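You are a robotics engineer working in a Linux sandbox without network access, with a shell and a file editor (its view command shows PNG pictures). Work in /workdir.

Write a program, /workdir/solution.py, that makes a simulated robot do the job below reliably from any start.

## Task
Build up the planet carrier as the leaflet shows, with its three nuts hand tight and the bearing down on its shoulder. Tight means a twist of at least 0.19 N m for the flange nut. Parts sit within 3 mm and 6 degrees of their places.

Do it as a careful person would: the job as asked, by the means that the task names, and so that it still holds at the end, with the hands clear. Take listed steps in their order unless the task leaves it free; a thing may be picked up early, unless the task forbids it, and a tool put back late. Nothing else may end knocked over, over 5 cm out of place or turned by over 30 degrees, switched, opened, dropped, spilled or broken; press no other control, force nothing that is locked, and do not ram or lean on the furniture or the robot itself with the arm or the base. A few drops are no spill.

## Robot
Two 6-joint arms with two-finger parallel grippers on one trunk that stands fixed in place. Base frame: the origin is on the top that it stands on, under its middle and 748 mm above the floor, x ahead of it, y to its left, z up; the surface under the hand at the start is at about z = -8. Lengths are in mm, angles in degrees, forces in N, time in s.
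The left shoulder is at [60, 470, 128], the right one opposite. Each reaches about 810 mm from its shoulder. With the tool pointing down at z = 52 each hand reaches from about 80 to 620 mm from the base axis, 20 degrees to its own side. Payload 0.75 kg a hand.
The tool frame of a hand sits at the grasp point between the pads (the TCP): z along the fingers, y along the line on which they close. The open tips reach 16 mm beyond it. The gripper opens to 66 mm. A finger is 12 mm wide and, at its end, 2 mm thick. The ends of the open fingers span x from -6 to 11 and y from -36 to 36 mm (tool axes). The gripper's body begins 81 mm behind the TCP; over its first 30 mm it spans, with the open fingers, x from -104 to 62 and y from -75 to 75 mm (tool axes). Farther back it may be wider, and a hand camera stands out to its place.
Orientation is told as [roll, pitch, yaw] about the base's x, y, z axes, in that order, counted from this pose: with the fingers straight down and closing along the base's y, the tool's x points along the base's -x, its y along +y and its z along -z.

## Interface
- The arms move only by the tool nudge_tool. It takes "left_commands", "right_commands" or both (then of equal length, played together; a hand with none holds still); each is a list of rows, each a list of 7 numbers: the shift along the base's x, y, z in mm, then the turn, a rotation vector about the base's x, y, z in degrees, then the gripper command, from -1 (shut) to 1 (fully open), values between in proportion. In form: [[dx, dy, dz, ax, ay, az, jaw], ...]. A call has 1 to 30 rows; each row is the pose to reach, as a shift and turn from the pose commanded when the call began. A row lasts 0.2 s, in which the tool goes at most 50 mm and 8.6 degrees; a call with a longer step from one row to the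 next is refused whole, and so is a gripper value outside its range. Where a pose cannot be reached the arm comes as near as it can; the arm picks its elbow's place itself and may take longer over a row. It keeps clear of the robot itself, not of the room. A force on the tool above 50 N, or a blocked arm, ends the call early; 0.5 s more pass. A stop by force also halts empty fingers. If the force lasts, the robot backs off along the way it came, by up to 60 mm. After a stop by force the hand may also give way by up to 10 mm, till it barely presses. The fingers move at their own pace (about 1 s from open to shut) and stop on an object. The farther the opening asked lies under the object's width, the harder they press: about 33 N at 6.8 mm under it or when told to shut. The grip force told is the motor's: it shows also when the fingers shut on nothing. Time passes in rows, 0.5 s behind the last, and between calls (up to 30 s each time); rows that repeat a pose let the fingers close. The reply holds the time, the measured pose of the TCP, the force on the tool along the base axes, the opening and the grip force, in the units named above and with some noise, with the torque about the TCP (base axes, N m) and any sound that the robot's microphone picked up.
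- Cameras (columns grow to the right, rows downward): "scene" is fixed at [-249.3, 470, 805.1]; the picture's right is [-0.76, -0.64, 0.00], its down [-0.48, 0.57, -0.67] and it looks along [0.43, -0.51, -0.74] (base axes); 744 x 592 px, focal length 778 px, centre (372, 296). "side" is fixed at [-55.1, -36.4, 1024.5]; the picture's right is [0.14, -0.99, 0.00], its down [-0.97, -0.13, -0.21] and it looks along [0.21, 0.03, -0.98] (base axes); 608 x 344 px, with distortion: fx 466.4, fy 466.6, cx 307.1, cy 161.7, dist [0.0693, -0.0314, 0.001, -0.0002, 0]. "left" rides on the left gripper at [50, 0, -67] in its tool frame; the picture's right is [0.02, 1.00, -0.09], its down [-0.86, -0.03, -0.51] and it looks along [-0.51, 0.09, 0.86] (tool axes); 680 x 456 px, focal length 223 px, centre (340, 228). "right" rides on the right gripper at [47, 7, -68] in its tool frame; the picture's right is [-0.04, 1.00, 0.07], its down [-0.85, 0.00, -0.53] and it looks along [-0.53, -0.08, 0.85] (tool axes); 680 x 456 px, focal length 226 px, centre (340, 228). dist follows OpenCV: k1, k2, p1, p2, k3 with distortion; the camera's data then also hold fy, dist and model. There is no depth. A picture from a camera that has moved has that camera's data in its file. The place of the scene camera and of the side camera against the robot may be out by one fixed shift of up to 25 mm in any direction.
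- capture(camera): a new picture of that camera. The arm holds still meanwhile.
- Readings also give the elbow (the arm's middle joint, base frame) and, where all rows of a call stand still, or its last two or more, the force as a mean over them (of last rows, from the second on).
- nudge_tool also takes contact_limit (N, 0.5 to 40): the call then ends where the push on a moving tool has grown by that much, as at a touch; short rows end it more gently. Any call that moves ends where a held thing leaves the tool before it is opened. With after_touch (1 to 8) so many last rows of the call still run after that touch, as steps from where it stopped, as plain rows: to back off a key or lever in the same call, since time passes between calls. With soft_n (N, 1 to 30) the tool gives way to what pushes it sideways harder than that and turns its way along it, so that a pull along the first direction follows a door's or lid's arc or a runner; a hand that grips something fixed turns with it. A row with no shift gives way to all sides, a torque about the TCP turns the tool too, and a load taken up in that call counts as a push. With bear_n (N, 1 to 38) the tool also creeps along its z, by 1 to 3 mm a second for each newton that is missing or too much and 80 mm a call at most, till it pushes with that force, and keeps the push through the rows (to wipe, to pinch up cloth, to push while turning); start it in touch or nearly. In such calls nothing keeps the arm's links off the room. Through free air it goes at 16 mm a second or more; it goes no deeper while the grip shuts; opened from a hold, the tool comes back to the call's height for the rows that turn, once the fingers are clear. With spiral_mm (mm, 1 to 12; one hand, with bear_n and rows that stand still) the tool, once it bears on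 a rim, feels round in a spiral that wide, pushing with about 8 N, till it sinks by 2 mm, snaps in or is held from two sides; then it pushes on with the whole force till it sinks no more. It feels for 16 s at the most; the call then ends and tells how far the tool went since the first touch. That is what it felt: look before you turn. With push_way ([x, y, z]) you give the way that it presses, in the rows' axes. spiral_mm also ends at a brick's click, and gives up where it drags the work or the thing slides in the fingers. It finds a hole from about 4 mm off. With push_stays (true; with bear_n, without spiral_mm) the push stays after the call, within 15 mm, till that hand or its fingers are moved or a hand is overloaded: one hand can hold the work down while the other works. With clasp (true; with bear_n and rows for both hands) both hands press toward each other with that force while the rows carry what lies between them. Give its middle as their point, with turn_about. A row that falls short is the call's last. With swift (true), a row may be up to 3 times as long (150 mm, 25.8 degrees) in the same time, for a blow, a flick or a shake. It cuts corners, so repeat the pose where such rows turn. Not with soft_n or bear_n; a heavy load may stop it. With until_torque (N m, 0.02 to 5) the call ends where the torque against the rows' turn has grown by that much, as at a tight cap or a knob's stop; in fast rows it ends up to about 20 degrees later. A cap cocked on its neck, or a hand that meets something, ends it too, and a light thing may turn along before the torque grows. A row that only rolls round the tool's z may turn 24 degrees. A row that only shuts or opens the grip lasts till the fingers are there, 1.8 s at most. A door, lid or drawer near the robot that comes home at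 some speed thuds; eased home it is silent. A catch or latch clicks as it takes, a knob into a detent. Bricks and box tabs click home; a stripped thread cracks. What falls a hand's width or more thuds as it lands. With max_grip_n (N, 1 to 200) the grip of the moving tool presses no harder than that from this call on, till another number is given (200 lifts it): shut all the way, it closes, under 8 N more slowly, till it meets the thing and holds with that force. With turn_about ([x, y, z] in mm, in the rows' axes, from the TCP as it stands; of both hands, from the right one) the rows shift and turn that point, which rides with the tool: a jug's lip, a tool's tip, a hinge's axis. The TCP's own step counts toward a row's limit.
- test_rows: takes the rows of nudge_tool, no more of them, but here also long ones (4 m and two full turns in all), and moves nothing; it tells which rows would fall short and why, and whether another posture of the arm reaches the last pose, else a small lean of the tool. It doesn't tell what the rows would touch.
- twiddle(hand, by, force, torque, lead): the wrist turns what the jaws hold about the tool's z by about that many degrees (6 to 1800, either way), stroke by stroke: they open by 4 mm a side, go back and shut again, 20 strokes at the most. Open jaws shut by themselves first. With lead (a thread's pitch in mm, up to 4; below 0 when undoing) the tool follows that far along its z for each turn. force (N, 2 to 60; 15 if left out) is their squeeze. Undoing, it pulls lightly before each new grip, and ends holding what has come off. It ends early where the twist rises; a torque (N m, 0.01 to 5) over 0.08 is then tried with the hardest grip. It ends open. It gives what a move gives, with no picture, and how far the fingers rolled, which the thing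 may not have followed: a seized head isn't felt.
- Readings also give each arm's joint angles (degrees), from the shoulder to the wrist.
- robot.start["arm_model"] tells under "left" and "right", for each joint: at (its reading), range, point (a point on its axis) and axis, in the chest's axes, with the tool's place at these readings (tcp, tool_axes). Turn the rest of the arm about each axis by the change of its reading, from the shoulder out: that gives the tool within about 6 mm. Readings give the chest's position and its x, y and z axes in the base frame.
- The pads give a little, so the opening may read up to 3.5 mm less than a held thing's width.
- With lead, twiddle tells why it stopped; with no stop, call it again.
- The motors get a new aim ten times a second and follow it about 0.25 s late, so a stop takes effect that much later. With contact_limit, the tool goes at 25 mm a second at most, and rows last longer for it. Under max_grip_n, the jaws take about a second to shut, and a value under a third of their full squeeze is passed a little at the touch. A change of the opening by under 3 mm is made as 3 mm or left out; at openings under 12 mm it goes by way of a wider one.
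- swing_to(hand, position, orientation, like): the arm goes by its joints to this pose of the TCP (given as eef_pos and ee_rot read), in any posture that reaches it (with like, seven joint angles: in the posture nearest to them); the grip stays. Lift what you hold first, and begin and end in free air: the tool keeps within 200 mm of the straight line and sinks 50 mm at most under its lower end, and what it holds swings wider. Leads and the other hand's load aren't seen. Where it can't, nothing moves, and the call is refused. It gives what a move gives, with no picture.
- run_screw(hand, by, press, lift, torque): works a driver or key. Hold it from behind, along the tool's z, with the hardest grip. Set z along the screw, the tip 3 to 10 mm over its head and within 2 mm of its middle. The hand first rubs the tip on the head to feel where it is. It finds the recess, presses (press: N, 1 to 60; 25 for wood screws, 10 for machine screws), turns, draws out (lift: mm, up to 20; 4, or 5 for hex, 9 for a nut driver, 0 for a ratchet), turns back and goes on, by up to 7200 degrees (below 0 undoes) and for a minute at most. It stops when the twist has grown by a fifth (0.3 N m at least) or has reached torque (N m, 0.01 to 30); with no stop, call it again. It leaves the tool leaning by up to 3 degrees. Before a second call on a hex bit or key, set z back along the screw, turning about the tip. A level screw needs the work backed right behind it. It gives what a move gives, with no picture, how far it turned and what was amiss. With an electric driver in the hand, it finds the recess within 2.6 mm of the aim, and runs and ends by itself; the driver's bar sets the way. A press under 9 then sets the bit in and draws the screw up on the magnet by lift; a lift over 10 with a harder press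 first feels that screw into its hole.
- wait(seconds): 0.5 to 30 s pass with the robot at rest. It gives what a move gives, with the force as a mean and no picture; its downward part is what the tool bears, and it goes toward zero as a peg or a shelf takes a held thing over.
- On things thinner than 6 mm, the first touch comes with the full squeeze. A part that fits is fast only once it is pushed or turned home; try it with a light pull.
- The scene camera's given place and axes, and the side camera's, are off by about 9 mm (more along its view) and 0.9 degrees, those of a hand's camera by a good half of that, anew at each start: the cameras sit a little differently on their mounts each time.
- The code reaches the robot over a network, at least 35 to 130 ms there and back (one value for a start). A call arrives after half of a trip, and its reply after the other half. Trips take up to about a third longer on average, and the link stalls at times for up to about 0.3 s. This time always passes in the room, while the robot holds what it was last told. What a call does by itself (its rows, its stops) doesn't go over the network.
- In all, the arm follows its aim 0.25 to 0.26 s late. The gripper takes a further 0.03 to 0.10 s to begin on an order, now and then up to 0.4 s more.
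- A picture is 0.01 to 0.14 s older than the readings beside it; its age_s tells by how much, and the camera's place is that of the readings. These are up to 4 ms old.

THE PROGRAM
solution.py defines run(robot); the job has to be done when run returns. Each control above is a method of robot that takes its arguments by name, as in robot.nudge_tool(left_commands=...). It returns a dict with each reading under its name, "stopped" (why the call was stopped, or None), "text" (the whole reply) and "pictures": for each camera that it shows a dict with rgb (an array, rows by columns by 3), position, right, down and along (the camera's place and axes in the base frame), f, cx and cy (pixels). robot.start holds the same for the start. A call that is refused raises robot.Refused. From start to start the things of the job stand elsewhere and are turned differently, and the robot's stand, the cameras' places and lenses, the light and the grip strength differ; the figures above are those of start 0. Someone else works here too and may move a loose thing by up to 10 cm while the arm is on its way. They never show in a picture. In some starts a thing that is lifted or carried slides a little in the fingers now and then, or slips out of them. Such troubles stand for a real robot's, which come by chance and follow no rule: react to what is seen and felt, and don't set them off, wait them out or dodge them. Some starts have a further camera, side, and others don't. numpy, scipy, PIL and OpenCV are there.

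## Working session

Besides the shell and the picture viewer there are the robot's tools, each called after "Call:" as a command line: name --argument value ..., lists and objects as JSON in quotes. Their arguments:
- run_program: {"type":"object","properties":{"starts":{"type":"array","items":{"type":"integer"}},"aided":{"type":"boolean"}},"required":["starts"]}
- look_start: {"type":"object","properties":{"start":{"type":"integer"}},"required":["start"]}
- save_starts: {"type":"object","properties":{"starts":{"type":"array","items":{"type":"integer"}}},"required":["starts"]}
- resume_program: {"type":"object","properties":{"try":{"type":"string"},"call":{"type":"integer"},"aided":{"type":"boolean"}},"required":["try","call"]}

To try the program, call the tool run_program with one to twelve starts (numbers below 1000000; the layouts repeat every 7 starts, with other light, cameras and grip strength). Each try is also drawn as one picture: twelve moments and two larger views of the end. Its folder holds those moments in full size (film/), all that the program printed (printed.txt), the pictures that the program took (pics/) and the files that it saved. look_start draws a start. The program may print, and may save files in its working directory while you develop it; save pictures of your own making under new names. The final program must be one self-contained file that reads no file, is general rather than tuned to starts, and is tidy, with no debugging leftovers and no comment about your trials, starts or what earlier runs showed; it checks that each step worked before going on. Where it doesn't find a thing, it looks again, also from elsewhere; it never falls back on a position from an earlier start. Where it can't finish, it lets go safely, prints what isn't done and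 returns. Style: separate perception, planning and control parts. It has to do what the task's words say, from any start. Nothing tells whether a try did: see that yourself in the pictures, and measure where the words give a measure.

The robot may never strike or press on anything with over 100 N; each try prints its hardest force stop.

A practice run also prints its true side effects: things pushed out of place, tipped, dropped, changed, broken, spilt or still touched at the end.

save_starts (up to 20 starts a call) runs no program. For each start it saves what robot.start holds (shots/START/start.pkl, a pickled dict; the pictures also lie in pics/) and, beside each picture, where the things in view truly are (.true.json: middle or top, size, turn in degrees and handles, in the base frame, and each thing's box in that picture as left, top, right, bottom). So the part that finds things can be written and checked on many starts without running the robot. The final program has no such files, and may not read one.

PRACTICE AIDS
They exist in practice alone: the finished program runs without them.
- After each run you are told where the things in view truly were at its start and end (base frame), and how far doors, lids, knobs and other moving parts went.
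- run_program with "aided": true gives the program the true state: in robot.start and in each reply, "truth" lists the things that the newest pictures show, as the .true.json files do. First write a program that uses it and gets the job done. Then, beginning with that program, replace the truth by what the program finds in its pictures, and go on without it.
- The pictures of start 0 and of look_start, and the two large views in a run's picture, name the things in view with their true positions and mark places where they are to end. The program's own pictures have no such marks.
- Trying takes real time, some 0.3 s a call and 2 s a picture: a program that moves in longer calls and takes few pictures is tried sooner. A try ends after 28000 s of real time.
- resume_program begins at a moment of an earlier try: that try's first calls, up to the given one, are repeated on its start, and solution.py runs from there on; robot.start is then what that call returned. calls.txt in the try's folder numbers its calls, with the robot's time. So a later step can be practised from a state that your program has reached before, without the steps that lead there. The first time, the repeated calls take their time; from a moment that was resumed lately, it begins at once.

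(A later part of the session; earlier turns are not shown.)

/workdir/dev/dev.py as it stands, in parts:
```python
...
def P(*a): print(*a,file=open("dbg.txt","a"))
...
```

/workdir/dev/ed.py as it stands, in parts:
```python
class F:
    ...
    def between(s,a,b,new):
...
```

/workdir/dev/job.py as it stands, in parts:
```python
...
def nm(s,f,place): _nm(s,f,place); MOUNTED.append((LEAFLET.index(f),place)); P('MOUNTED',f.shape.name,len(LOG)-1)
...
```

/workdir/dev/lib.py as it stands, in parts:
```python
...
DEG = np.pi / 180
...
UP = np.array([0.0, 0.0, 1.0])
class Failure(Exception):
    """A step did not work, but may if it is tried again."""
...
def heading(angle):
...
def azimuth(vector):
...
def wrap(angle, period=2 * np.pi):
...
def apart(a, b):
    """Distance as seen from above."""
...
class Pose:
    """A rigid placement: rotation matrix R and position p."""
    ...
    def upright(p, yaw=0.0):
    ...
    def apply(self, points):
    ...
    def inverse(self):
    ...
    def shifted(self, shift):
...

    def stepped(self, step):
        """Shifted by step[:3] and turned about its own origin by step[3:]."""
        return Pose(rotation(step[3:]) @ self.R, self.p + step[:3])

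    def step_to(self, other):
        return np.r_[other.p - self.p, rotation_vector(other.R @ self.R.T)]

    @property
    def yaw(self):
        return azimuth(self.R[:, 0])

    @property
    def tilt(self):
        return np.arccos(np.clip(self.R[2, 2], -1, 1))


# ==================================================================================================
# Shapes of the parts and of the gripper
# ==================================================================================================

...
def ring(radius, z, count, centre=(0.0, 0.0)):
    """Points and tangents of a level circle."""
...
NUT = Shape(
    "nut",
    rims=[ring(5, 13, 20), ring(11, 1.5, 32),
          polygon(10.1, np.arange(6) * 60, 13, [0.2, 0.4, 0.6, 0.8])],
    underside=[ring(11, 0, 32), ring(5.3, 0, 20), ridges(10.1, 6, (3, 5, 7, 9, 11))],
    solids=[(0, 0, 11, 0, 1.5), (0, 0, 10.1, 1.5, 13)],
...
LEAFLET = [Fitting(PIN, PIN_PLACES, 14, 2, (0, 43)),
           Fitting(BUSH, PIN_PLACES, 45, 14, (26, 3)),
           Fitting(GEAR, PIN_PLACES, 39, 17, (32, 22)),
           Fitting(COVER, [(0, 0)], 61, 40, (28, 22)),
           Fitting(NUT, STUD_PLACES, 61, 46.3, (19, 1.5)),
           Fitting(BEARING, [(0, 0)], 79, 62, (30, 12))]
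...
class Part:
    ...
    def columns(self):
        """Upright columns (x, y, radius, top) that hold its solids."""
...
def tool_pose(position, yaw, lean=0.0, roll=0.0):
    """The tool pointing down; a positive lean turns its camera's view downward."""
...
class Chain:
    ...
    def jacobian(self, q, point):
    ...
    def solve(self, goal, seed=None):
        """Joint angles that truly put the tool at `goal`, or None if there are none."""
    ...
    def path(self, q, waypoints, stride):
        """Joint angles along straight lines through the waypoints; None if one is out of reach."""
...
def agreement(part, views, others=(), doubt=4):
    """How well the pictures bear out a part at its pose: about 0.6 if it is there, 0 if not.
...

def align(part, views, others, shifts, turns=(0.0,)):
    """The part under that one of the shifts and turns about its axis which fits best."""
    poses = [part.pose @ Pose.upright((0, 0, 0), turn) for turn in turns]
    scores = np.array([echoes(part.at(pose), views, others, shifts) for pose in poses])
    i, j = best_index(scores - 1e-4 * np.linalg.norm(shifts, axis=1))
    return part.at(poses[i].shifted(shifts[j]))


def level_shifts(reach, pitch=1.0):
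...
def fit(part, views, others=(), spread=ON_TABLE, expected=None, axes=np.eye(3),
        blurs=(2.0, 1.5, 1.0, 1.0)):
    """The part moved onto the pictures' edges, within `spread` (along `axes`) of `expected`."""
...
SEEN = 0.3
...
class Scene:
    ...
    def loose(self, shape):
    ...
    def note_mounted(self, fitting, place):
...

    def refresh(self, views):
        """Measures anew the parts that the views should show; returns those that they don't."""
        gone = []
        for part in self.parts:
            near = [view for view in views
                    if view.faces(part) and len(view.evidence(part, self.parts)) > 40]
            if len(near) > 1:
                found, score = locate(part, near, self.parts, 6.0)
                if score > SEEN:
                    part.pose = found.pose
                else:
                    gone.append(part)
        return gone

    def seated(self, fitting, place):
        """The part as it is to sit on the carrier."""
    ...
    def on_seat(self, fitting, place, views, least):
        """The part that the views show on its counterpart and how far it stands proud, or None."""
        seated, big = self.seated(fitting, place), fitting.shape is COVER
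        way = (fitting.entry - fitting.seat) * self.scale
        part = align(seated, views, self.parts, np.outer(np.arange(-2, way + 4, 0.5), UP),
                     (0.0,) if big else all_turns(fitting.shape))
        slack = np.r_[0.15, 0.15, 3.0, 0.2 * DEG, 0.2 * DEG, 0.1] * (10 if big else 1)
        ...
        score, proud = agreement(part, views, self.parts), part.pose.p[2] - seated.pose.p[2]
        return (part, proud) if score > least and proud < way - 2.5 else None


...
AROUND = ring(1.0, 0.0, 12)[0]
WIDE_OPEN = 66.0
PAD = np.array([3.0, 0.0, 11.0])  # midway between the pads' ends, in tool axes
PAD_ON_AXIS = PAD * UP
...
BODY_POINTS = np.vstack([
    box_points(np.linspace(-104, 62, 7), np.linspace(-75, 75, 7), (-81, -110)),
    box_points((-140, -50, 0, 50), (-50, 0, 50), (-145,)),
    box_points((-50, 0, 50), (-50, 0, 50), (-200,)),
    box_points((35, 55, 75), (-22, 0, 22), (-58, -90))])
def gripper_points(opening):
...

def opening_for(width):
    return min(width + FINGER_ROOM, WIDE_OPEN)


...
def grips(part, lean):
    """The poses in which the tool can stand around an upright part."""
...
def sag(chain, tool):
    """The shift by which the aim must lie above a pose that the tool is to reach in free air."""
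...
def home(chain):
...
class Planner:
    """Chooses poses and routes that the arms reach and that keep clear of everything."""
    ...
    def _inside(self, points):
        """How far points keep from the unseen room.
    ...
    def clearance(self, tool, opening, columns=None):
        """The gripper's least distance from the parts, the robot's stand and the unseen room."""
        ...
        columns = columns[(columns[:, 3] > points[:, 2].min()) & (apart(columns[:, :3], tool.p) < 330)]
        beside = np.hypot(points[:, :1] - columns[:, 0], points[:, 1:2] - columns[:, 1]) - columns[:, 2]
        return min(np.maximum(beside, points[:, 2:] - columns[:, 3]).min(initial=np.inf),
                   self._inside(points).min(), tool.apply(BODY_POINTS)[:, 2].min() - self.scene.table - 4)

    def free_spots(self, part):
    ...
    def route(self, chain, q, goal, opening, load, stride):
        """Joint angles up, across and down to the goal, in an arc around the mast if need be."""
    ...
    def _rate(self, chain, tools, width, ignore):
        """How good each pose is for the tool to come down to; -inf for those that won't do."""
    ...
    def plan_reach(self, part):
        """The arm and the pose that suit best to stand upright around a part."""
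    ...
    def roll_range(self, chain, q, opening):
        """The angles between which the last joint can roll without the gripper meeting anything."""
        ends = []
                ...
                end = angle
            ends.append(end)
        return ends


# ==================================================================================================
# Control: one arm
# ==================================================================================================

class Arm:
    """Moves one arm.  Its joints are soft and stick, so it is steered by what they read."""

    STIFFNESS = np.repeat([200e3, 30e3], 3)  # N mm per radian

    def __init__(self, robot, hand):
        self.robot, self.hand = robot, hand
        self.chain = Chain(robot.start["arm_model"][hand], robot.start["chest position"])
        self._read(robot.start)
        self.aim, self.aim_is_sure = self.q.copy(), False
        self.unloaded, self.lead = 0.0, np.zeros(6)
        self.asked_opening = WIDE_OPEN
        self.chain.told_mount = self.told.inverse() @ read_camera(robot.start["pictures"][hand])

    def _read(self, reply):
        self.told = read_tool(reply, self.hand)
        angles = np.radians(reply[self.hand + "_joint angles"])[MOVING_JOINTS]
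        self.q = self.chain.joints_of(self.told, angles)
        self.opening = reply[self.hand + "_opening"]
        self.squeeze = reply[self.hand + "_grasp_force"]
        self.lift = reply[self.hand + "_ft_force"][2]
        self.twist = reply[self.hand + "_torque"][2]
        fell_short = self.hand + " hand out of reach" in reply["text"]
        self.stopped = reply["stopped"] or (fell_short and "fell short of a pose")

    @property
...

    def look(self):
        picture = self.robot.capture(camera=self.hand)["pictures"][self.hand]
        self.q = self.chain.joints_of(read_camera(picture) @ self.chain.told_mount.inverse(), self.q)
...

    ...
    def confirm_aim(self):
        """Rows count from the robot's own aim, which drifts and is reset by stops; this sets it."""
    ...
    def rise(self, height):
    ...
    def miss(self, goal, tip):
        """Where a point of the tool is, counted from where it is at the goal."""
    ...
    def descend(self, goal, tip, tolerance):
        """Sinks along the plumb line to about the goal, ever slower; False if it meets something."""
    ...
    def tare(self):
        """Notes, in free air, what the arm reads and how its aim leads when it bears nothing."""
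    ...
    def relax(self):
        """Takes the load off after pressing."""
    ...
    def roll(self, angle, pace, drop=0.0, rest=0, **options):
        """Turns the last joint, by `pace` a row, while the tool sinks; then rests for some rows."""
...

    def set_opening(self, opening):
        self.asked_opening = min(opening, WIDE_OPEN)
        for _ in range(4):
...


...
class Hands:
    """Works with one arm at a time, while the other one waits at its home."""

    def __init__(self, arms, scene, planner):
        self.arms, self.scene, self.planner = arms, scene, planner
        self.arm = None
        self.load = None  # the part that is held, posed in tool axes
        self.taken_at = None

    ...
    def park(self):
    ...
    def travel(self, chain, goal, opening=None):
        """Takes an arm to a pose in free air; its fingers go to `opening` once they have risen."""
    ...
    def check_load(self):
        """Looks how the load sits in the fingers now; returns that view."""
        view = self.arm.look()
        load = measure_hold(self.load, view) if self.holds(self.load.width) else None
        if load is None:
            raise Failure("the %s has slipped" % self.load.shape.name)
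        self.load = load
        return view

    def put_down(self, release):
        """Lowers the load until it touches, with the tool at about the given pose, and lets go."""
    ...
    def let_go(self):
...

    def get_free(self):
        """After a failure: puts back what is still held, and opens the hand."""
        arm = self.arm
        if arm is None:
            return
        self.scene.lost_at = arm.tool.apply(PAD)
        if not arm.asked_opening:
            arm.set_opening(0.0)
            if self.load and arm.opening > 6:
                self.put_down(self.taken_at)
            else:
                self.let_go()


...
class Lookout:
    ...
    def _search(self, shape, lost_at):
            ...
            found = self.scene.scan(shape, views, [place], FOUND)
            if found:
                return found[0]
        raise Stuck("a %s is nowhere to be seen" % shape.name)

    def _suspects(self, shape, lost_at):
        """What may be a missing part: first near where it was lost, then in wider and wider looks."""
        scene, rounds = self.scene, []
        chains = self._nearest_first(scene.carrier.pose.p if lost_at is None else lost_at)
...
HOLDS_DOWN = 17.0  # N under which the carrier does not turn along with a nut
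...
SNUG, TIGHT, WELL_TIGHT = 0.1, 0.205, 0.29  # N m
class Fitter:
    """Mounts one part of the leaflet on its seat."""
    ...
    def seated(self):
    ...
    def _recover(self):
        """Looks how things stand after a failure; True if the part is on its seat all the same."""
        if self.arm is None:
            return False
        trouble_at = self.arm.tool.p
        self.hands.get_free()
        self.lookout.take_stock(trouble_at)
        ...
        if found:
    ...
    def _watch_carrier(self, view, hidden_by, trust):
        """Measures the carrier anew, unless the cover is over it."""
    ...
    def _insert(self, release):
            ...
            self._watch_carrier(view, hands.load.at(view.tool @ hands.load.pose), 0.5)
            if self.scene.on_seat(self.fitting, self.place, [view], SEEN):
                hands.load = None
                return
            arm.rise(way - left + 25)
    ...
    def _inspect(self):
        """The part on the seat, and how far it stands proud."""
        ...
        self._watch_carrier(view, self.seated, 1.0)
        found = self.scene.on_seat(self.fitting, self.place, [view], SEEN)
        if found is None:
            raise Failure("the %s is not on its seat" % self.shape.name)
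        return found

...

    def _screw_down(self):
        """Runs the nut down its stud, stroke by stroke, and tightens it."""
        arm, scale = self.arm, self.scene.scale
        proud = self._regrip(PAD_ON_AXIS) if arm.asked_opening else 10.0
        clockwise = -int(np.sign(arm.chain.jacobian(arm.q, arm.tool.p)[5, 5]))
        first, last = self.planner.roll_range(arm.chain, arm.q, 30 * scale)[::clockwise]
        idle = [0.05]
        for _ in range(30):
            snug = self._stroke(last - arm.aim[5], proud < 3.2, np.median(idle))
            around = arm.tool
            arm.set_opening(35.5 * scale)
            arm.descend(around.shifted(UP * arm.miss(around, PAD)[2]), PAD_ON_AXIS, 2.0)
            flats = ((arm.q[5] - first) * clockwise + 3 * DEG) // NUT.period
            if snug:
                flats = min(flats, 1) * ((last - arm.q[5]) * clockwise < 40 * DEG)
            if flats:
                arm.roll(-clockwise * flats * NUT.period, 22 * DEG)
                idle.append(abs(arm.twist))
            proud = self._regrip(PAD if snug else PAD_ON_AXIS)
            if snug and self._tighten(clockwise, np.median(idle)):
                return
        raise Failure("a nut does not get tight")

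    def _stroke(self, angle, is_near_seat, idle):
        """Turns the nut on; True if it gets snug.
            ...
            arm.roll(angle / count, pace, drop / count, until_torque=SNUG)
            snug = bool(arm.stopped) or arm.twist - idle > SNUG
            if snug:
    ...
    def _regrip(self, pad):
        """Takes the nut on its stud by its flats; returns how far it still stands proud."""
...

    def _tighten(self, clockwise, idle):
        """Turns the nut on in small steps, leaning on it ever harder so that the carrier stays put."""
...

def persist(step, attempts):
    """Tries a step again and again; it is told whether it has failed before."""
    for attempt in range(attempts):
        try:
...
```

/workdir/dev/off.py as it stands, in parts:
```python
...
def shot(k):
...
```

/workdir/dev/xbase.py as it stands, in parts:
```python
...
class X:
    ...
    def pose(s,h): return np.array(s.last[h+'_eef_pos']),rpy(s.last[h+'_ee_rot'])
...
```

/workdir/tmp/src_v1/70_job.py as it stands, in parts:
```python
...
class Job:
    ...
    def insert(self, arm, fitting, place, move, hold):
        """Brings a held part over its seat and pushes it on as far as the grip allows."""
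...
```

```bash
cd /workdir && cp -r src tmp/src_ctx7 && cat dev/ed.py dev/build.sh dev/drop.py && grep -h "^twist" runs/02[0-5]*/printed.txt | sort | uniq -c | tr '\n' ';'; python3 - <<'E'
import glob,re
for f in sorted(glob.glob('/workdir/runs/02[345]*/dbg.txt')):
    seq=[];out=[]
    for l in open(f):
        if l.startswith('regrip'):
            if seq: out.append(seq); seq=[]
            o=float(l.split()[-1])
        if l.startswith(' tighten'):
            w=l.split(); seq.append((float(w[-3])-float(w[-2]),float(w[-1])-o))
    if seq: out.append(seq)
    print(f.split('/')[-2],' | '.join(' '.join('%d%s'%(t*100,'*' if d>.9 else '') for t,d in s) for s in out))
E
```

```text
class F:
    def __init__(s,n):
        import glob
        s.p=glob.glob(f'/workdir/src/{n}*.py')[0] if not n.endswith('.py') else '/workdir/'+n; s.s=open(s.p).read()
    def __call__(s,a,b):
        assert a in s.s,('MISSING',a)
        s.s=s.s.replace(a,b); open(s.p,'w').write(s.s)
    def between(s,a,b,new):
        i=s.s.index(a); j=s.s.index(b,i+1); s.s=s.s[:i]+new+s.s[j:]; open(s.p,'w').write(s.s)
#!/bin/bash
# build.sh            -> release build (no #dev lines) ; build.sh dev/dev.py dev/job.py -> dev build
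cd /workdir
cat src/*.py | grep -v '#dev$' > dev/lib.py
if [ $# = 0 ]; then cp dev/lib.py solution.py; else cat src/*.py "$@" > solution.py; fi
python3 -B dev/names.py
# dev only: lets parts go in mid-carry, to exercise the recovery
DROP=dict(on=False,rng=None)
_ins=Fitter._insert
def ins(s,release):
    if DROP['rng'] is None: DROP['rng']=np.random.default_rng(int(abs(s.scene.scale)*1e7)%100000)
    DROP['on']=not getattr(s,'dropped',False) and DROP['rng'].random()<0.35
    s.dropped=True
    try: return _ins(s,release)
    finally: DROP['on']=False
Fitter._insert=ins
_fol=Arm.follow
def fol(s,path):
    if not DROP['on']: return _fol(s,path)
    DROP['on']=False
    k=int(DROP['rng'].integers(min(5,len(path)-2),len(path)-1)); path=(path+path[-1:]*3)[:k+3]
    if len(path)>28: _fol(s,path[:-20]); k-=len(path)-20; path=path[-20:]
    inner=s.robot.nudge_tool
    class R:
        Refused=s.robot.Refused
        @staticmethod
        def nudge_tool(**o):
            for row in o[s.hand+'_commands'][k:]: row[6]=min(1,2*(s.opening+18)/66-1)
            return inner(**o)
    keep,s.robot=s.robot,R
    try: s._send(path)
    finally: s.robot=keep
    P('DROP',len(LOG)-1,s.chain.tool(path[k]).p)
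    raise Failure('dev drop')
Arm.follow=fol
      1 twist 0.22;      1 twist 0.23;     11 twist 0.29;     13 twist 0.3;     11 twist 0.31;     11 twist 0.32;      9 twist 0.33;      4 twist 0.34;      2 twist 0.35;      2 twist 0.36;      2 twist 0.37;      3 twist 0.38;      2 twist 0.39;      1 twist 0.4;      1 twist 0.42;      1 twist 0.43;023_start16 25 27 37 | 3 29 | 18 24 27 33
023_start17 25 28 26 31 | 20 27 26 23 30 | 23 27 23 29
023_start19 16 17 24 30 | 13 15 26 25 31 | 24 31
023_start27 17 28 29 | 12 24 33 | 16 24 31
023_start28 31 | 28 31 | 35
023_start29 20 26 32 | 21 21 29 | 12 20 24 21 28 32
023_start32 
023_start33 23 38 | 31 | 5 32
024_start35 23 43 | 28 38 | 39
024_start36 
024_start37 28 33 | 19 26 33 | 28 26 30
024_start38 14 17 28 31 | 18 15 30 | 25 30
024_start39 19 27 31 | 25 28 34 | 34
024_start40 
024_start41 35 | 23 42 | 23 10 31
024_start44 24 27 31 | 22 33 | 24 28 30
025_start36 18 21 21 23 31 | 12 16 19 23 23 20 21 19 21 22 | 22 23 17 23 29 | 17 15 15 22 21 15 18 16 17 15
025_start42 32 | 21 30 | 15 29
025_start43 26 29 | 16 21 20 24 17 31 | 12 14 16 18 25 35
025_start45 29 | 30 | 16 24 28 32
025_start46 33 | 19 31 | 26 33
025_start47 32 | 32 | 29
025_start48 29 | 20 28 39 | 29
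025_start51 -1 27 34 | 36 | 15 21 28 30
```

```bash
cd /workdir && python3 - <<'E'
import sys; sys.path.insert(0,'dev')
from ed import F
f=F('30')
f('''def align(part, views, others, shifts, turns=(0.0,)):
    """The part under that one of the shifts and turns about its axis which fits best."""
    poses = [part.pose @ Pose.upright((0, 0, 0), turn) for turn in turns]
''','''def align(part, views, others, shifts, turns=(0.0,), pivot=np.zeros(3)):
    """The part under that one of the shifts and turns about a pivot of its own which fits best."""
    poses = [part.pose @ Pose.upright(pivot, turn) @ Pose.upright(-pivot) for turn in turns]
''')
f=F('40')
f('''    def refresh(self, views):
''','''    def follow_turn(self, nut, view):
        """Keeps up with the carrier if it has turned along with a nut on one of its studs."""
        carrier = self.carrier
        turned = align(carrier, [view], [nut], level_shifts(4.0), -np.arange(0, 45, 1.5) * DEG,
                       carrier.pose.inverse().apply(nut.pose.p))
        if apart(turned.pose.p, carrier.pose.p) > 3:
            turned = fit(turned, [view], [nut])
            P('turned', wrap(turned.pose.yaw - carrier.pose.yaw) / DEG, turned.pose.p - carrier.pose.p, agreement(turned, [view], [nut]), agreement(carrier, [view], [nut]))  #dev
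            carrier.pose = max(carrier, turned, key=lambda part: agreement(part, [view], [nut])).pose

    def refresh(self, views):
''')
f("proud < way - 2.5 else None","proud < way - 0.5 else None")
f=F('50')
f('''            ends.append(end)
        return ends
''','''            ends.append(end)
        return ends

    def plan_steadying(self, nut):
        """An arm and its pose to press on the cover, and the other arm and its pose at a nut."""
        best, best_room = None, 12.0
        for helper, chain in itertools.permutations(self.scene.chains):
            tools = grips(nut, 0.0)
            ends = [tool.stepped(np.r_[0, 0, 0, -15 * DEG * UP]) for tool in tools]
            merits = self._rate(chain, tools, nut.width, ()) + self._rate(chain, ends, nut.width, ())
            twists = [(tool, np.vstack([pose.apply(gripper_points(36.0)) for pose in (tool, end)]))
                      for tool, end, merit in zip(tools, ends, merits) if merit > -np.inf]
            for press, (tool, points) in itertools.product(self._presses(helper, nut), twists):
                room = gap(points, np.insert(press.apply(gripper_points(SLIGHTLY_OPEN)), 2, 0.0, axis=1))
                if room > best_room:
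                    best, best_room = ((helper, press), (chain, tool)), room
        if best is None:
            raise Failure("there is no room for a second hand at the carrier")
        P('steady', best_room, (best[0][0].solve(best[0][1]) / DEG).round(), (best[1][0].solve(best[1][1]) / DEG).round())  #dev
        return best

    def _presses(self, chain, nut):
        """Poses with the fingertips just over the cover, far from a nut, and the hand leaning back."""
        carrier, tools = self.scene.carrier, []
        for point in carrier.pose.p * (1, 1, 0) + (nut.pose.p[2] + 14) * UP + 0.75 * carrier.radius * AROUND:
            outward = azimuth(point - chain.shoulder)
            for way, turn in np.radians(list(itertools.product((-70, -45, 45, 70), (0, 60, -60)))):
                tool = tool_pose((0, 0, 0), outward + turn)
                tool = tool.stepped(np.r_[0, 0, 0, heading(outward + way - np.pi / 2) * 55 * DEG])
                if (nut.pose.p - point) @ heading(outward + way) > 50:
                    tools.append(tool.shifted(point - tool.apply(PAD)))
        return [tool for tool, merit in zip(tools, self._rate(chain, tools, 0.0, ())) if merit > -np.inf]
''')
f('''WIDE_OPEN = 66.0
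''','''SLIGHTLY_OPEN, WIDE_OPEN = 4.0, 66.0
''')
f('''def opening_for(width):
''','''def gap(points, columns):
    """The least distance of the points from upright columns (x, y, radius, top)."""
    beside = np.hypot(points[:, :1] - columns[:, 0], points[:, 1:2] - columns[:, 1]) - columns[:, 2]
    return np.maximum(beside, points[:, 2:] - columns[:, 3]).min(initial=np.inf)


def opening_for(width):
''')
f('''        beside = np.hypot(points[:, :1] - columns[:, 0], points[:, 1:2] - columns[:, 1]) - columns[:, 2]
        return min(np.maximum(beside, points[:, 2:] - columns[:, 3]).min(initial=np.inf),
                   self._inside(points).min(), tool.apply(BODY_POINTS)[:, 2].min() - self.scene.table - 4)
''','''        return min(gap(points, columns), self._inside(points).min(),
                   tool.apply(BODY_POINTS)[:, 2].min() - self.scene.table - 4)
''')
f=F('60')
f('''        self.arm = None
        self.load = None  #''','''        self.arm = None
        self.helper = None  # the other arm, while it holds the work down
        self.load = None  #''')
f('''    """Works with one arm at a time, while the other one waits at its home."""''','''    """Works with one arm at a time, while the other one waits at its home or holds the work."""''')
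f('''    def get_free(self):
        """After a failure: puts back what is still held, and opens the hand."""
        arm = self.arm
        if arm is None:
            return
        self.scene.lost_at = arm.tool.apply(PAD)
        if not arm.asked_opening:
            arm.set_opening(0.0)
            if self.load and arm.opening > 6:
                self.put_down(self.taken_at)
            else:
                self.let_go()
''','''    def hold_down(self, chain, above):
        """From a pose just above the work, an arm presses on it until `get_free` is called."""
        arm = self.travel(chain, above.shifted(UP * 20), SLIGHTLY_OPEN)
        arm.confirm_aim()
        arm.descend(above, PAD, 3.0)
        arm.tare()
        P('HOLD', arm.robot.n, arm.miss(above, PAD))  #dev
        arm.press(PAD, 16.0, 9.0)
        self.arm, self.helper = None, arm

    def get_free(self):
        """Puts back what is still held, opens the hand and takes the other one off the work."""
        arm = self.arm
        if arm:
            self.scene.lost_at = arm.tool.apply(PAD)
        if arm and not arm.asked_opening:
            arm.set_opening(0.0)
            if self.load and arm.opening > 6:
                self.put_down(self.taken_at)
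            else:
                self.let_go()
        if self.helper:
            self.park()
            self.arm, self.helper = self.helper, None
            self.arm.relax()
            self.arm.rise(25.0)
            self.park()
''')
f=F('70')
f('''        if self.arm is None:
            return False
        trouble_at = self.arm.tool.p
''','''        if not (self.arm or self.hands.helper):
            return False
        trouble_at = (self.arm or self.hands.helper).tool.p
''')
f('''        if found:
            self._stand_over(found[0])
        return bool(found)

    def _stand_over(self, part):
        chain, tool = self.planner.plan_reach(part)
''','''        if found:
            self._stand_over(found[0])
        return bool(found)

    def _stand_over(self, part, reach=None):
        chain, tool = reach or self.planner.plan_reach(part)
''')
f('''            if self.scene.on_seat(self.fitting, self.place, [view], SEEN):
                hands.load = None
''','''            found = self.scene.on_seat(self.fitting, self.place, [view], SEEN)
            if found and found[1] < way - 2.5:
                hands.load = None
''')
f('''        view = self.arm.look()
        self._watch_carrier(view, self.seated, 1.0)
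''','''        view = self.arm.look()
        if self.shape is NUT:
            self.scene.follow_turn(self.seated, view)
        self._watch_carrier(view, self.seated, 1.0)
''')
f.between('''    def _screw_down(self):''','''    def _stroke(''','''    def _screw_down(self):
        """Runs the nut down its stud, stroke by stroke, and tightens it."""
        arm, scale = self.arm, self.scene.scale
        proud = self._regrip(PAD_ON_AXIS) if arm.asked_opening else 10.0
        first, last = self.planner.roll_range(arm.chain, arm.q, 30 * scale)[::arm.clockwise]
        P('range', first / DEG, last / DEG)  #dev
        for _ in range(30):
            snug = self._stroke(last - arm.aim[5], proud < 3.2)
            P('stroke', arm.robot.n, round(arm.q[5] / DEG), arm.lift, arm.twist, arm.opening)  #dev
            around = arm.tool
            arm.set_opening(35.5 * scale)
            arm.descend(around.shifted(UP * arm.miss(around, PAD)[2]), PAD_ON_AXIS, 2.0)
            flats = ((arm.q[5] - first) * arm.clockwise + 3 * DEG) // NUT.period
            if snug:
                flats = min(flats, 1) * ((last - arm.q[5]) * arm.clockwise < 40 * DEG)
            if flats:
                arm.roll_back(flats * NUT.period)
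            proud = self._regrip(PAD if snug else PAD_ON_AXIS)
            if snug and self._tighten():
                return
        raise Failure("a nut does not get tight")

''')
f("def _stroke(self, angle, is_near_seat, idle):","def _stroke(self, angle, is_near_seat):")
f("arm.twist - idle > SNUG","arm.twist > SNUG")
f.between('''    def _tighten(self, clockwise, idle):''','''

def persist(''','''    def _tighten(self):
        """Tightens a snug nut; if the carrier turns along with it, the other hand holds that down."""
        before = self.scene.carrier.pose.yaw
        if self._twist(6) > WELL_TIGHT:
            return True
        self.hands.let_go()
        self.arm.rise(25.0)
        nut, _ = self._inspect()
        if wrap(before - self.scene.carrier.pose.yaw) < 4 * DEG:
            self._regrip(PAD)
            return self._twist(6) > TIGHT
        press, reach = self.planner.plan_steadying(nut)
        self.hands.park()
        self.hands.hold_down(*press)
        self._stand_over(nut, reach)
        self._regrip(PAD)
        twist = self._twist(6)
        self._inspect()
        self.hands.get_free()
        self._stand_over(self.seated)
        if twist < TIGHT:
            raise Failure("a nut does not get tight")
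        return True

    def _twist(self, steps):
        """Turns the nut on in small steps, leaning on it; returns the greatest twist."""
        arm = self.arm
        on_flats, twist = arm.opening, 0.0
        for step in range(steps):
            if step % 3 == 0:
                arm.press(PAD, 4.0, HOLDS_DOWN + 2 * step)
            arm.roll(arm.clockwise * 2.5 * DEG, 3 * DEG, rest=2)
            twist = max(twist, arm.twist)
            P(' tighten', round(arm.q[5] / DEG, 1), arm.tool.p.round(1), arm.lift, round(arm.twist, 2), 0, arm.opening)  #dev
            if twist > WELL_TIGHT or arm.opening > on_flats + 0.9:
                break
        arm.relax()
        print('twist', round(twist, 2))  #dev
        return twist
''')
f=F('60')
f('''        self.twist = reply[self.hand + "_torque"][2]
''','''        self.torque = reply[self.hand + "_torque"][2]
''')
f('''        self.unloaded, self.lead = 0.0, np.zeros(6)
''','''        self.unloaded, self.lead = 0.0, np.zeros(6)
        self.idle_torques = [0.05]
''')
f('''    def look(self):
''','''    @property
    def twist(self):
        """The torque against a clockwise turn, less the wrist's own friction."""
        return self.torque - np.median(self.idle_torques)

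    @property
    def clockwise(self):
        """The way that the last joint goes to turn the tool clockwise, as seen from above."""
        return -int(np.sign(self.chain.jacobian(self.q, self.tool.p)[5, 5]))

    def look(self):
''')
f('''    def set_opening(self, opening):
''','''    def roll_back(self, angle):
        """Turns the empty hand anticlockwise, and notes what torque that takes."""
        self.roll(-self.clockwise * angle, 22 * DEG)
        self.idle_torques.append(abs(self.torque))

    def set_opening(self, opening):
''')
E
grep -n -B3 -A25 "stroke 1145" runs/025_start36/dbg.txt | cut -c1-130 | head -5; sed -n 578,612p runs/025_start36/dbg.txt | cut -c1-130
```

```text
549-  turn 65 13.4 0.07
550-  turn 115 13.0 0.01
551-  turn 164 14.3 0.18
552:stroke 1145 165 -0.2 0.07 15.1
553-follow carrier [-0.83 -3.33  0.18] 0.1 0.67 0.67
  press [ 0.  -0.1  0. ] 29.6 35.4 15.4
 tighten 125.9 [187.6 -32.3  58.1] 35.9 0.26 0.04 15.4
follow carrier [-3.66 -7.34 -0.13] 60.0 0.26 0.26
FAILURE 1180 the carrier has moved
refresh carrier [ 0.8  -5.12 -0.54] 3 0.16
gone carrier [230.95 -45.    -3.15]
scan carrier [([226.0, -57.0, 33.0], 0, -25, 0.73), ([226.0, -57.0, 33.0], 0, -25, 0.73), ([228.0, -87.0, 33.0], 0, -72, 0.13), ([
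  scan 4 took 4 6 3
scan carrier [([226.0, -57.0, 33.0], 0, 13, 0.74)]
  scan 5 took 1 1 3
FOUND 1199 carrier [226.11 -56.89  32.85] 0
  truth [-3.1 -5.1 -7.8] 0
on_seat nut -0.74 0.79 0.1
follow carrier [-0.17  0.2   0.31] 0.0 0.78 0.78
on_seat nut -0.39 0.78 0.0
regrip [ 0.41 -0.31 -1.39] [-0.18 -0.41 -0.37] 15.1
range 161.35759077860163 -163.64240922139842
  press [-0.  -0.1 -0. ] 0.0 5.6 15.1
  press [ 0.3 -1.2  0.2] 2.0 7.3 15.1
  press [ 0.3 -1.2  0.2] 5.0 10.3 15.1
  press [ 0.3 -1.2  0.1] 7.2 11.3 15.1
  press [ 0.3 -1.2  0.1] 8.7 15.8 15.1
STOP stopped in row 3 (left hand): the torque grew by the amount asked; the commanded pose is now the measured one
  turn 23 -1.2 -0.24
stroke 1228 23 -4.6 0.0 15.1
follow carrier [-1.31 -2.85 -0.06] -3.5 0.75 0.75
on_seat nut -0.72 0.72 0.0
regrip [ 0.66 -0.36 -0.71] [-0.41 -1.06 -0.49] 15.1
  press [ 0.1 -0.2 -0. ] 0.0 2.6 15.1
  press [ 0.8 -2.4 -0.1] 2.0 4.0 15.1
  press [ 0.8 -2.4 -0.2] 5.0 8.1 15.1
  press [ 0.9 -2.4 -0.2] 9.5 14.2 15.1
  press [ 0.9 -2.4 -0.3] 11.5 16.7 15.1
 tighten 21.0 [188.4 -34.7  58.7] 15.2 0.27 0.05 15.4
 tighten 18.5 [188.6 -34.4  58.6] 15.6 0.28 0.05 15.4
```

```bash
cd /workdir && python3 - <<'E'
import sys; sys.path.insert(0,'dev')
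from ed import F
f=F('70')
f.between('''    def _tighten(self):''','''        arm = self.arm
        on_flats''','''    def _tighten(self):
        """Tightens the nut; False if it turns out not to be snug yet."""
        twist = self._twist()
        if SNUG < twist < WELL_TIGHT:  # the carrier turns along
            self._tighten_with_both_hands()
        return twist > SNUG

    def _tighten_with_both_hands(self):
        hands = self.hands
        hands.let_go()
        self.arm.rise(25.0)
        nut, _ = self._inspect()
        press, reach = self.planner.plan_steadying(nut)
        hands.park()
        hands.hold_down(*press)
        self._stand_over(nut, reach)
        self._regrip(PAD)
        twist = self._twist()
        hands.let_go()
        nut, _ = self._inspect()
        hands.get_free()
        self._stand_over(nut)
        if twist < TIGHT:
            raise Failure("a nut does not get tight")

    def _twist(self):
        """Turns the nut on in small steps, leaning on it; returns the greatest twist."""
''')
f("for step in range(steps):","for step in range(6):")
E
cat > dev/force2.py <<'E'
# dev only: forces the two-handed tightening
def tg(s):
    s._tighten_with_both_hands(); return True
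Fitter._tighten=tg
_tw=Fitter._twist
def tw(s):
    r=_tw(s); R=s.arm.robot
    P('helper',R.last[s.hands.helper.hand+'_ft_force'])
    cv2.imwrite('ov/%04d_both.jpg'%R.n,np.asarray(R.capture(camera='scene')['pictures']['scene']['rgb'])[...,::-1]); return r
Fitter._twist=tw
E
dev/build.sh dev/dev.py dev/job.py dev/force2.py
cat > tmp/t51.py <<'E'
import sys; sys.path.insert(0,'dev')
from off import *
from scipy.spatial.distance import cdist
for k in map(int,sys.argv[1:]):
    st,ch,S,T=shot(k); Pl=Planner(S); nm={c:h[0] for h,c in ch.items()}
    Pl._inside(np.zeros((1,3)))
    for f in LEAFLET[:4]:
        for pl in f.places:
            if S.loose(f.shape): S.parts.remove(S.loose(f.shape)[0])
            S.note_mounted(f,pl)
    f=LEAFLET[4]
    for pl in f.places:
        nut=S.seated(f,pl); t0=time.time()
        if S.loose(NUT): S.parts.remove(S.loose(NUT)[0])
        try: (h,p),(c,t)=Pl.plan_steadying(nut)
        except Failure as e: print(k,nut.pose.p[:2].round(),'none'); S.note_mounted(f,pl); continue
        t1=time.time()-t0
        q0=h.solve(home(h)); r1=Pl.route(h,q0,p.shifted(UP*20),66,None,33.); qp=h.solve(p)
        up=h.solve(p.shifted(UP*20),qp)
        r3=Pl.route(h,up,home(h),4,None,33.)
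        r2=Pl.route(c,c.solve(home(c)),t.shifted(UP*28),66,None,33.); r4=Pl.route(c,c.solve(t),home(c),32,None,33.)
        H=p.shifted(-UP*10).apply(gripper_points(4))
        g=[min(cdist(H,c.tool(q).apply(gripper_points(32))).min() for q in r) for r in (r2,r4)]
        cl=[min(Pl.clearance(h.tool(q).shifted(-sag(h,p)),4) for q in r) for r in (r1,r3)]
        js=[np.abs(np.diff([a]+r,axis=0)).max()/DEG for a,r in ((q0,r1),(up,r3))]
        print(k,nut.pose.p[:2].round(),nm[c],'gap',np.round(g),'clear',np.round(cl),'jstep',np.round(js),'minq4',round(min(q[4] for q in r1+r3)/DEG),(qp[3:]/DEG).round(),(r1[-1][3:]/DEG).round(),'%.0fs'%t1,flush=True)
        S.note_mounted(f,pl)
E
(python3 tmp/t51.py 0 1 2 3 7 8 9 > tmp/o1.txt 2>&1 &); python3 tmp/t51.py 4 5 6 10 11 12 13 > tmp/o2.txt 2>&1; sleep 5; cat tmp/o1.txt tmp/o2.txt
```

```text
0 [236. -21.] l gap [42. 41.] clear [12. 18.] jstep [22. 23.] minq4 36 [-80.  50. 145.] [-75.  52. 137.] 0s
0 [140.  -4.] l gap [30. 28.] clear [14. 32.] jstep [18. 18.] minq4 33 [  80.   50. -145.] [  75.   52. -137.] 0s
0 [173. -95.] r gap [36. 35.] clear [13. 17.] jstep [10. 10.] minq4 49 [ 76.  49. -73.] [ 71.  50. -65.] 1s
1 [265. -22.] l gap [23. 21.] clear [15. 20.] jstep [20. 20.] minq4 36 [-80.  50. 144.] [-75.  51. 135.] 1s
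1 [182. -44.] l gap [26. 25.] clear [16. 29.] jstep [10. 10.] minq4 51 [ 80.  50. -83.] [ 75.  51. -74.] 1s
1 [ 243. -105.] r gap [21. 18.] clear [15. 27.] jstep [16. 17.] minq4 33 [  76.   48. -131.] [  71.   50. -124.] 0s
2 [251.  35.] none
2 [166.   2.] none
2 [237. -55.] r gap [24. 21.] clear [5. 6.] jstep [10. 10.] minq4 51 [-79.  49.  79.] [-74.  51.  71.] 0s
3 [207.  29.] l gap [20. 19.] clear [14. 20.] jstep [10. 10.] minq4 50 [ 80.  50. -82.] [ 75.  51. -74.] 0s
3 [156. -38.] r gap [23. 21.] clear [11. 16.] jstep [10.  9.] minq4 50 [ 77.  49. -75.] [ 72.  50. -67.] 0s
3 [240. -48.] none
7 [236. -21.] l gap [42. 41.] clear [12. 18.] jstep [22. 23.] minq4 36 [-80.  50. 145.] [-75.  52. 137.] 0s
7 [140.  -4.] l gap [30. 28.] clear [14. 32.] jstep [18. 18.] minq4 33 [  80.   50. -145.] [  75.   52. -137.] 0s
7 [173. -95.] r gap [36. 35.] clear [13. 17.] jstep [10. 10.] minq4 49 [ 76.  49. -73.] [ 71.  50. -65.] 0s
8 [265. -22.] l gap [23. 21.] clear [15. 20.] jstep [20. 20.] minq4 36 [-80.  50. 144.] [-75.  51. 135.] 1s
8 [182. -44.] l gap [26. 25.] clear [16. 29.] jstep [10. 10.] minq4 51 [ 80.  50. -82.] [ 75.  51. -74.] 1s
8 [ 243. -105.] r gap [21. 18.] clear [15. 27.] jstep [16. 17.] minq4 33 [  76.   48. -131.] [  71.   50. -124.] 0s
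9 [251.  34.] none
9 [166.   1.] none
9 [237. -56.] r gap [24. 21.] clear [4. 6.] jstep [10. 10.] minq4 51 [-79.  49.  79.] [-74.  51.  71.] 0s
4 [270.   9.] l gap [21. 23.] clear [13. 13.] jstep [9. 9.] minq4 51 [-80.  49.  81.] [-75.  51.  73.] 0s
4 [186.  27.] l gap [17. 20.] clear [12. 17.] jstep [10. 10.] minq4 50 [ 79.  49. -78.] [ 74.  50. -70.] 0s
4 [213. -55.] r gap [22. 23.] clear [22. 27.] jstep [17. 18.] minq4 32 [  79.   49. -139.] [  74.   50. -131.] 0s
5 [244.  59.] l gap [20. 20.] clear [22. 22.] jstep [9. 9.] minq4 51 [-79.  49.  79.] [-73.  51.  71.] 0s
5 [159.  19.] l gap [36. 34.] clear [11. 32.] jstep [10.  9.] minq4 50 [ 77.  49. -75.] [ 72.  50. -67.] 1s
5 [236. -35.] r gap [17. 15.] clear [25. 25.] jstep [10. 10.] minq4 51 [-80.  50.  82.] [-74.  51.  74.] 0s
6 [187.  20.] l gap [48. 43.] clear [24. 28.] jstep [10.  9.] minq4 52 [ 81.  51. -26.] [ 75.  52. -18.] 0s
6 [126. -44.] r gap [27. 26.] clear [14. 29.] jstep [9. 9.] minq4 49 [ 77.  49. -75.] [ 72.  50. -67.] 0s
6 [212. -66.] none
10 [207.  29.] l gap [20. 19.] clear [14. 20.] jstep [10. 10.] minq4 50 [ 80.  50. -82.] [ 75.  51. -74.] 0s
10 [156. -38.] r gap [23. 21.] clear [11. 16.] jstep [10.  9.] minq4 50 [ 77.  49. -75.] [ 72.  50. -67.] 0s
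10 [240. -48.] none
11 [270.   9.] l gap [21. 23.] clear [13. 13.] jstep [9. 9.] minq4 51 [-80.  49.  81.] [-75.  51.  73.] 0s
11 [186.  27.] l gap [17. 20.] clear [12. 17.] jstep [10. 10.] minq4 50 [ 79.  49. -78.] [ 74.  50. -70.] 0s
11 [213. -55.] r gap [22. 23.] clear [22. 27.] jstep [17. 18.] minq4 32 [  79.   49. -139.] [  74.   50. -131.] 0s
12 [244.  59.] l gap [20. 20.] clear [22. 22.] jstep [9. 9.] minq4 51 [-79.  49.  79.] [-73.  51.  71.] 0s
12 [159.  19.] l gap [36. 34.] clear [11. 32.] jstep [10.  9.] minq4 50 [ 77.  49. -75.] [ 72.  50. -67.] 1s
12 [236. -35.] r gap [17. 15.] clear [25. 25.] jstep [10. 10.] minq4 51 [-80.  50.  82.] [-74.  51.  74.] 0s
13 [187.  20.] l gap [48. 43.] clear [24. 28.] jstep [10.  9.] minq4 52 [ 81.  51. -26.] [ 75.  52. -17.] 0s
13 [126. -44.] r gap [27. 26.] clear [14. 29.] jstep [9. 9.] minq4 49 [ 77.  49. -75.] [ 72.  50. -67.] 0s
13 [212. -66.] none
```

```bash
cd /workdir && python3 - <<'E'
import sys; sys.path.insert(0,'dev')
from ed import F
f=F('50')
f.between('''        carrier, tools = self.scene.carrier, []''','''        return [tool for tool, merit in zip(tools, self._rate(chain, tools, 0.0''','''        carrier, tools = self.scene.carrier, []
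        for point in ring(0.8 * carrier.radius, nut.pose.p[2] + 14, 18, carrier.pose.p[:2])[0]:
            outward = azimuth(point - chain.shoulder)
            for way, turn in itertools.product((-70, -50, -30, 30, 50, 70), (0, 50, -50, 100, -100)):
                way = outward + way * DEG
                tool = tool_pose((0, 0, 0), way, -60 * DEG) @ Pose.upright((0, 0, 0), turn * DEG)
                if (nut.pose.p - point) @ heading(way) > 45:
                    tools.append(tool.shifted(point - tool.apply(PAD)))
''')
E
dev/build.sh dev/dev.py dev/job.py dev/force2.py
(python3 tmp/t51.py 0 1 2 3 > tmp/o1.txt 2>&1 &); python3 tmp/t51.py 4 5 6 37 > tmp/o2.txt 2>&1; sleep 8; cat tmp/o1.txt tmp/o2.txt
```

```text
0 [236. -21.] l gap [74. 71.] clear [16. 20.] jstep [11. 10.] minq4 43 [-106.   45.   45.] [-98.  43.  34.] 2s
0 [140.  -4.] l gap [77. 69.] clear [15. 34.] jstep [10. 14.] minq4 42 [108.  44. 115.] [100.  42. 126.] 1s
0 [173. -95.] r gap [42. 44.] clear [30. 36.] jstep [21. 21.] minq4 25 [ 104.   40. -135.] [  96.   39. -125.] 2s
1 [265. -22.] l gap [49. 49.] clear [26. 31.] jstep [22. 22.] minq4 32 [-107.   44.  144.] [-99.  42. 132.] 4s
1 [182. -44.] l gap [54. 45.] clear [14. 31.] jstep [9. 9.] minq4 59 [ 82.  57. 125.] [ 78.  59. 132.] 2s
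1 [ 243. -105.] r gap [53. 49.] clear [17. 17.] jstep [ 8. 10.] minq4 37 [-104.   39. -126.] [ -96.   38. -137.] 2s
2 [251.  35.] l gap [50. 46.] clear [14. 18.] jstep [10. 11.] minq4 40 [108.  42. 118.] [100.  40. 129.] 1s
2 [166.   2.] l gap [41. 30.] clear [18. 17.] jstep [10. 10.] minq4 58 [ 81.  57. 126.] [ 78.  58. 133.] 1s
2 [237. -55.] r gap [68. 64.] clear [20. 24.] jstep [ 8. 10.] minq4 39 [-107.   41. -119.] [ -99.   40. -130.] 2s
3 [207.  29.] l gap [60. 53.] clear [16. 17.] jstep [12. 14.] minq4 40 [108.  42. 117.] [100.  41. 128.] 2s
3 [156. -38.] r gap [45. 44.] clear [15. 23.] jstep [13. 11.] minq4 38 [104.  40. -85.] [ 96.  39. -75.] 1s
3 [240. -48.] r gap [47. 47.] clear [6. 9.] jstep [20. 20.] minq4 31 [-105.   41.  138.] [-97.  39. 127.] 1s
4 [270.   9.] l gap [58. 54.] clear [14. 20.] jstep [ 8. 11.] minq4 40 [-108.   42. -117.] [-100.   40. -128.] 1s
4 [186.  27.] l gap [66. 59.] clear [17. 32.] jstep [10. 11.] minq4 39 [108.  42. 118.] [100.  40. 129.] 2s
4 [213. -55.] r gap [51. 47.] clear [23. 26.] jstep [10. 11.] minq4 39 [108.  41. 119.] [100.  40. 129.] 1s
5 [244.  59.] l gap [69. 61.] clear [13. 35.] jstep [14. 12.] minq4 40 [105.  42. -39.] [ 97.  40. -28.] 3s
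5 [159.  19.] l gap [54. 45.] clear [12. 27.] jstep [10. 10.] minq4 57 [ 80.  56. 132.] [ 76.  57. 139.] 3s
5 [236. -35.] r gap [73. 67.] clear [18. 18.] jstep [ 8. 10.] minq4 40 [-108.   43. -118.] [ -99.   41. -129.] 3s
6 [187.  20.] l gap [68. 64.] clear [14. 33.] jstep [10. 11.] minq4 41 [108.  44. 115.] [100.  42. 126.] 4s
6 [126. -44.] r gap [56. 53.] clear [13. 24.] jstep [11. 10.] minq4 76 [ 65.  73. 135.] [ 63.  76. 140.] 3s
6 [212. -66.] r gap [63. 65.] clear [5. 9.] jstep [ 9. 11.] minq4 39 [-107.   41. -121.] [ -99.   39. -131.] 2s
37 [251.  35.] l gap [50. 46.] clear [14. 18.] jstep [10. 11.] minq4 40 [108.  42. 118.] [100.  40. 129.] 1s
37 [166.   2.] l gap [41. 30.] clear [18. 17.] jstep [10. 10.] minq4 58 [ 81.  57. 126.] [ 78.  58. 133.] 1s
37 [237. -55.] r gap [68. 64.] clear [20. 24.] jstep [ 8. 10.] minq4 39 [-107.   41. -120.] [ -99.   40. -130.] 2s
```

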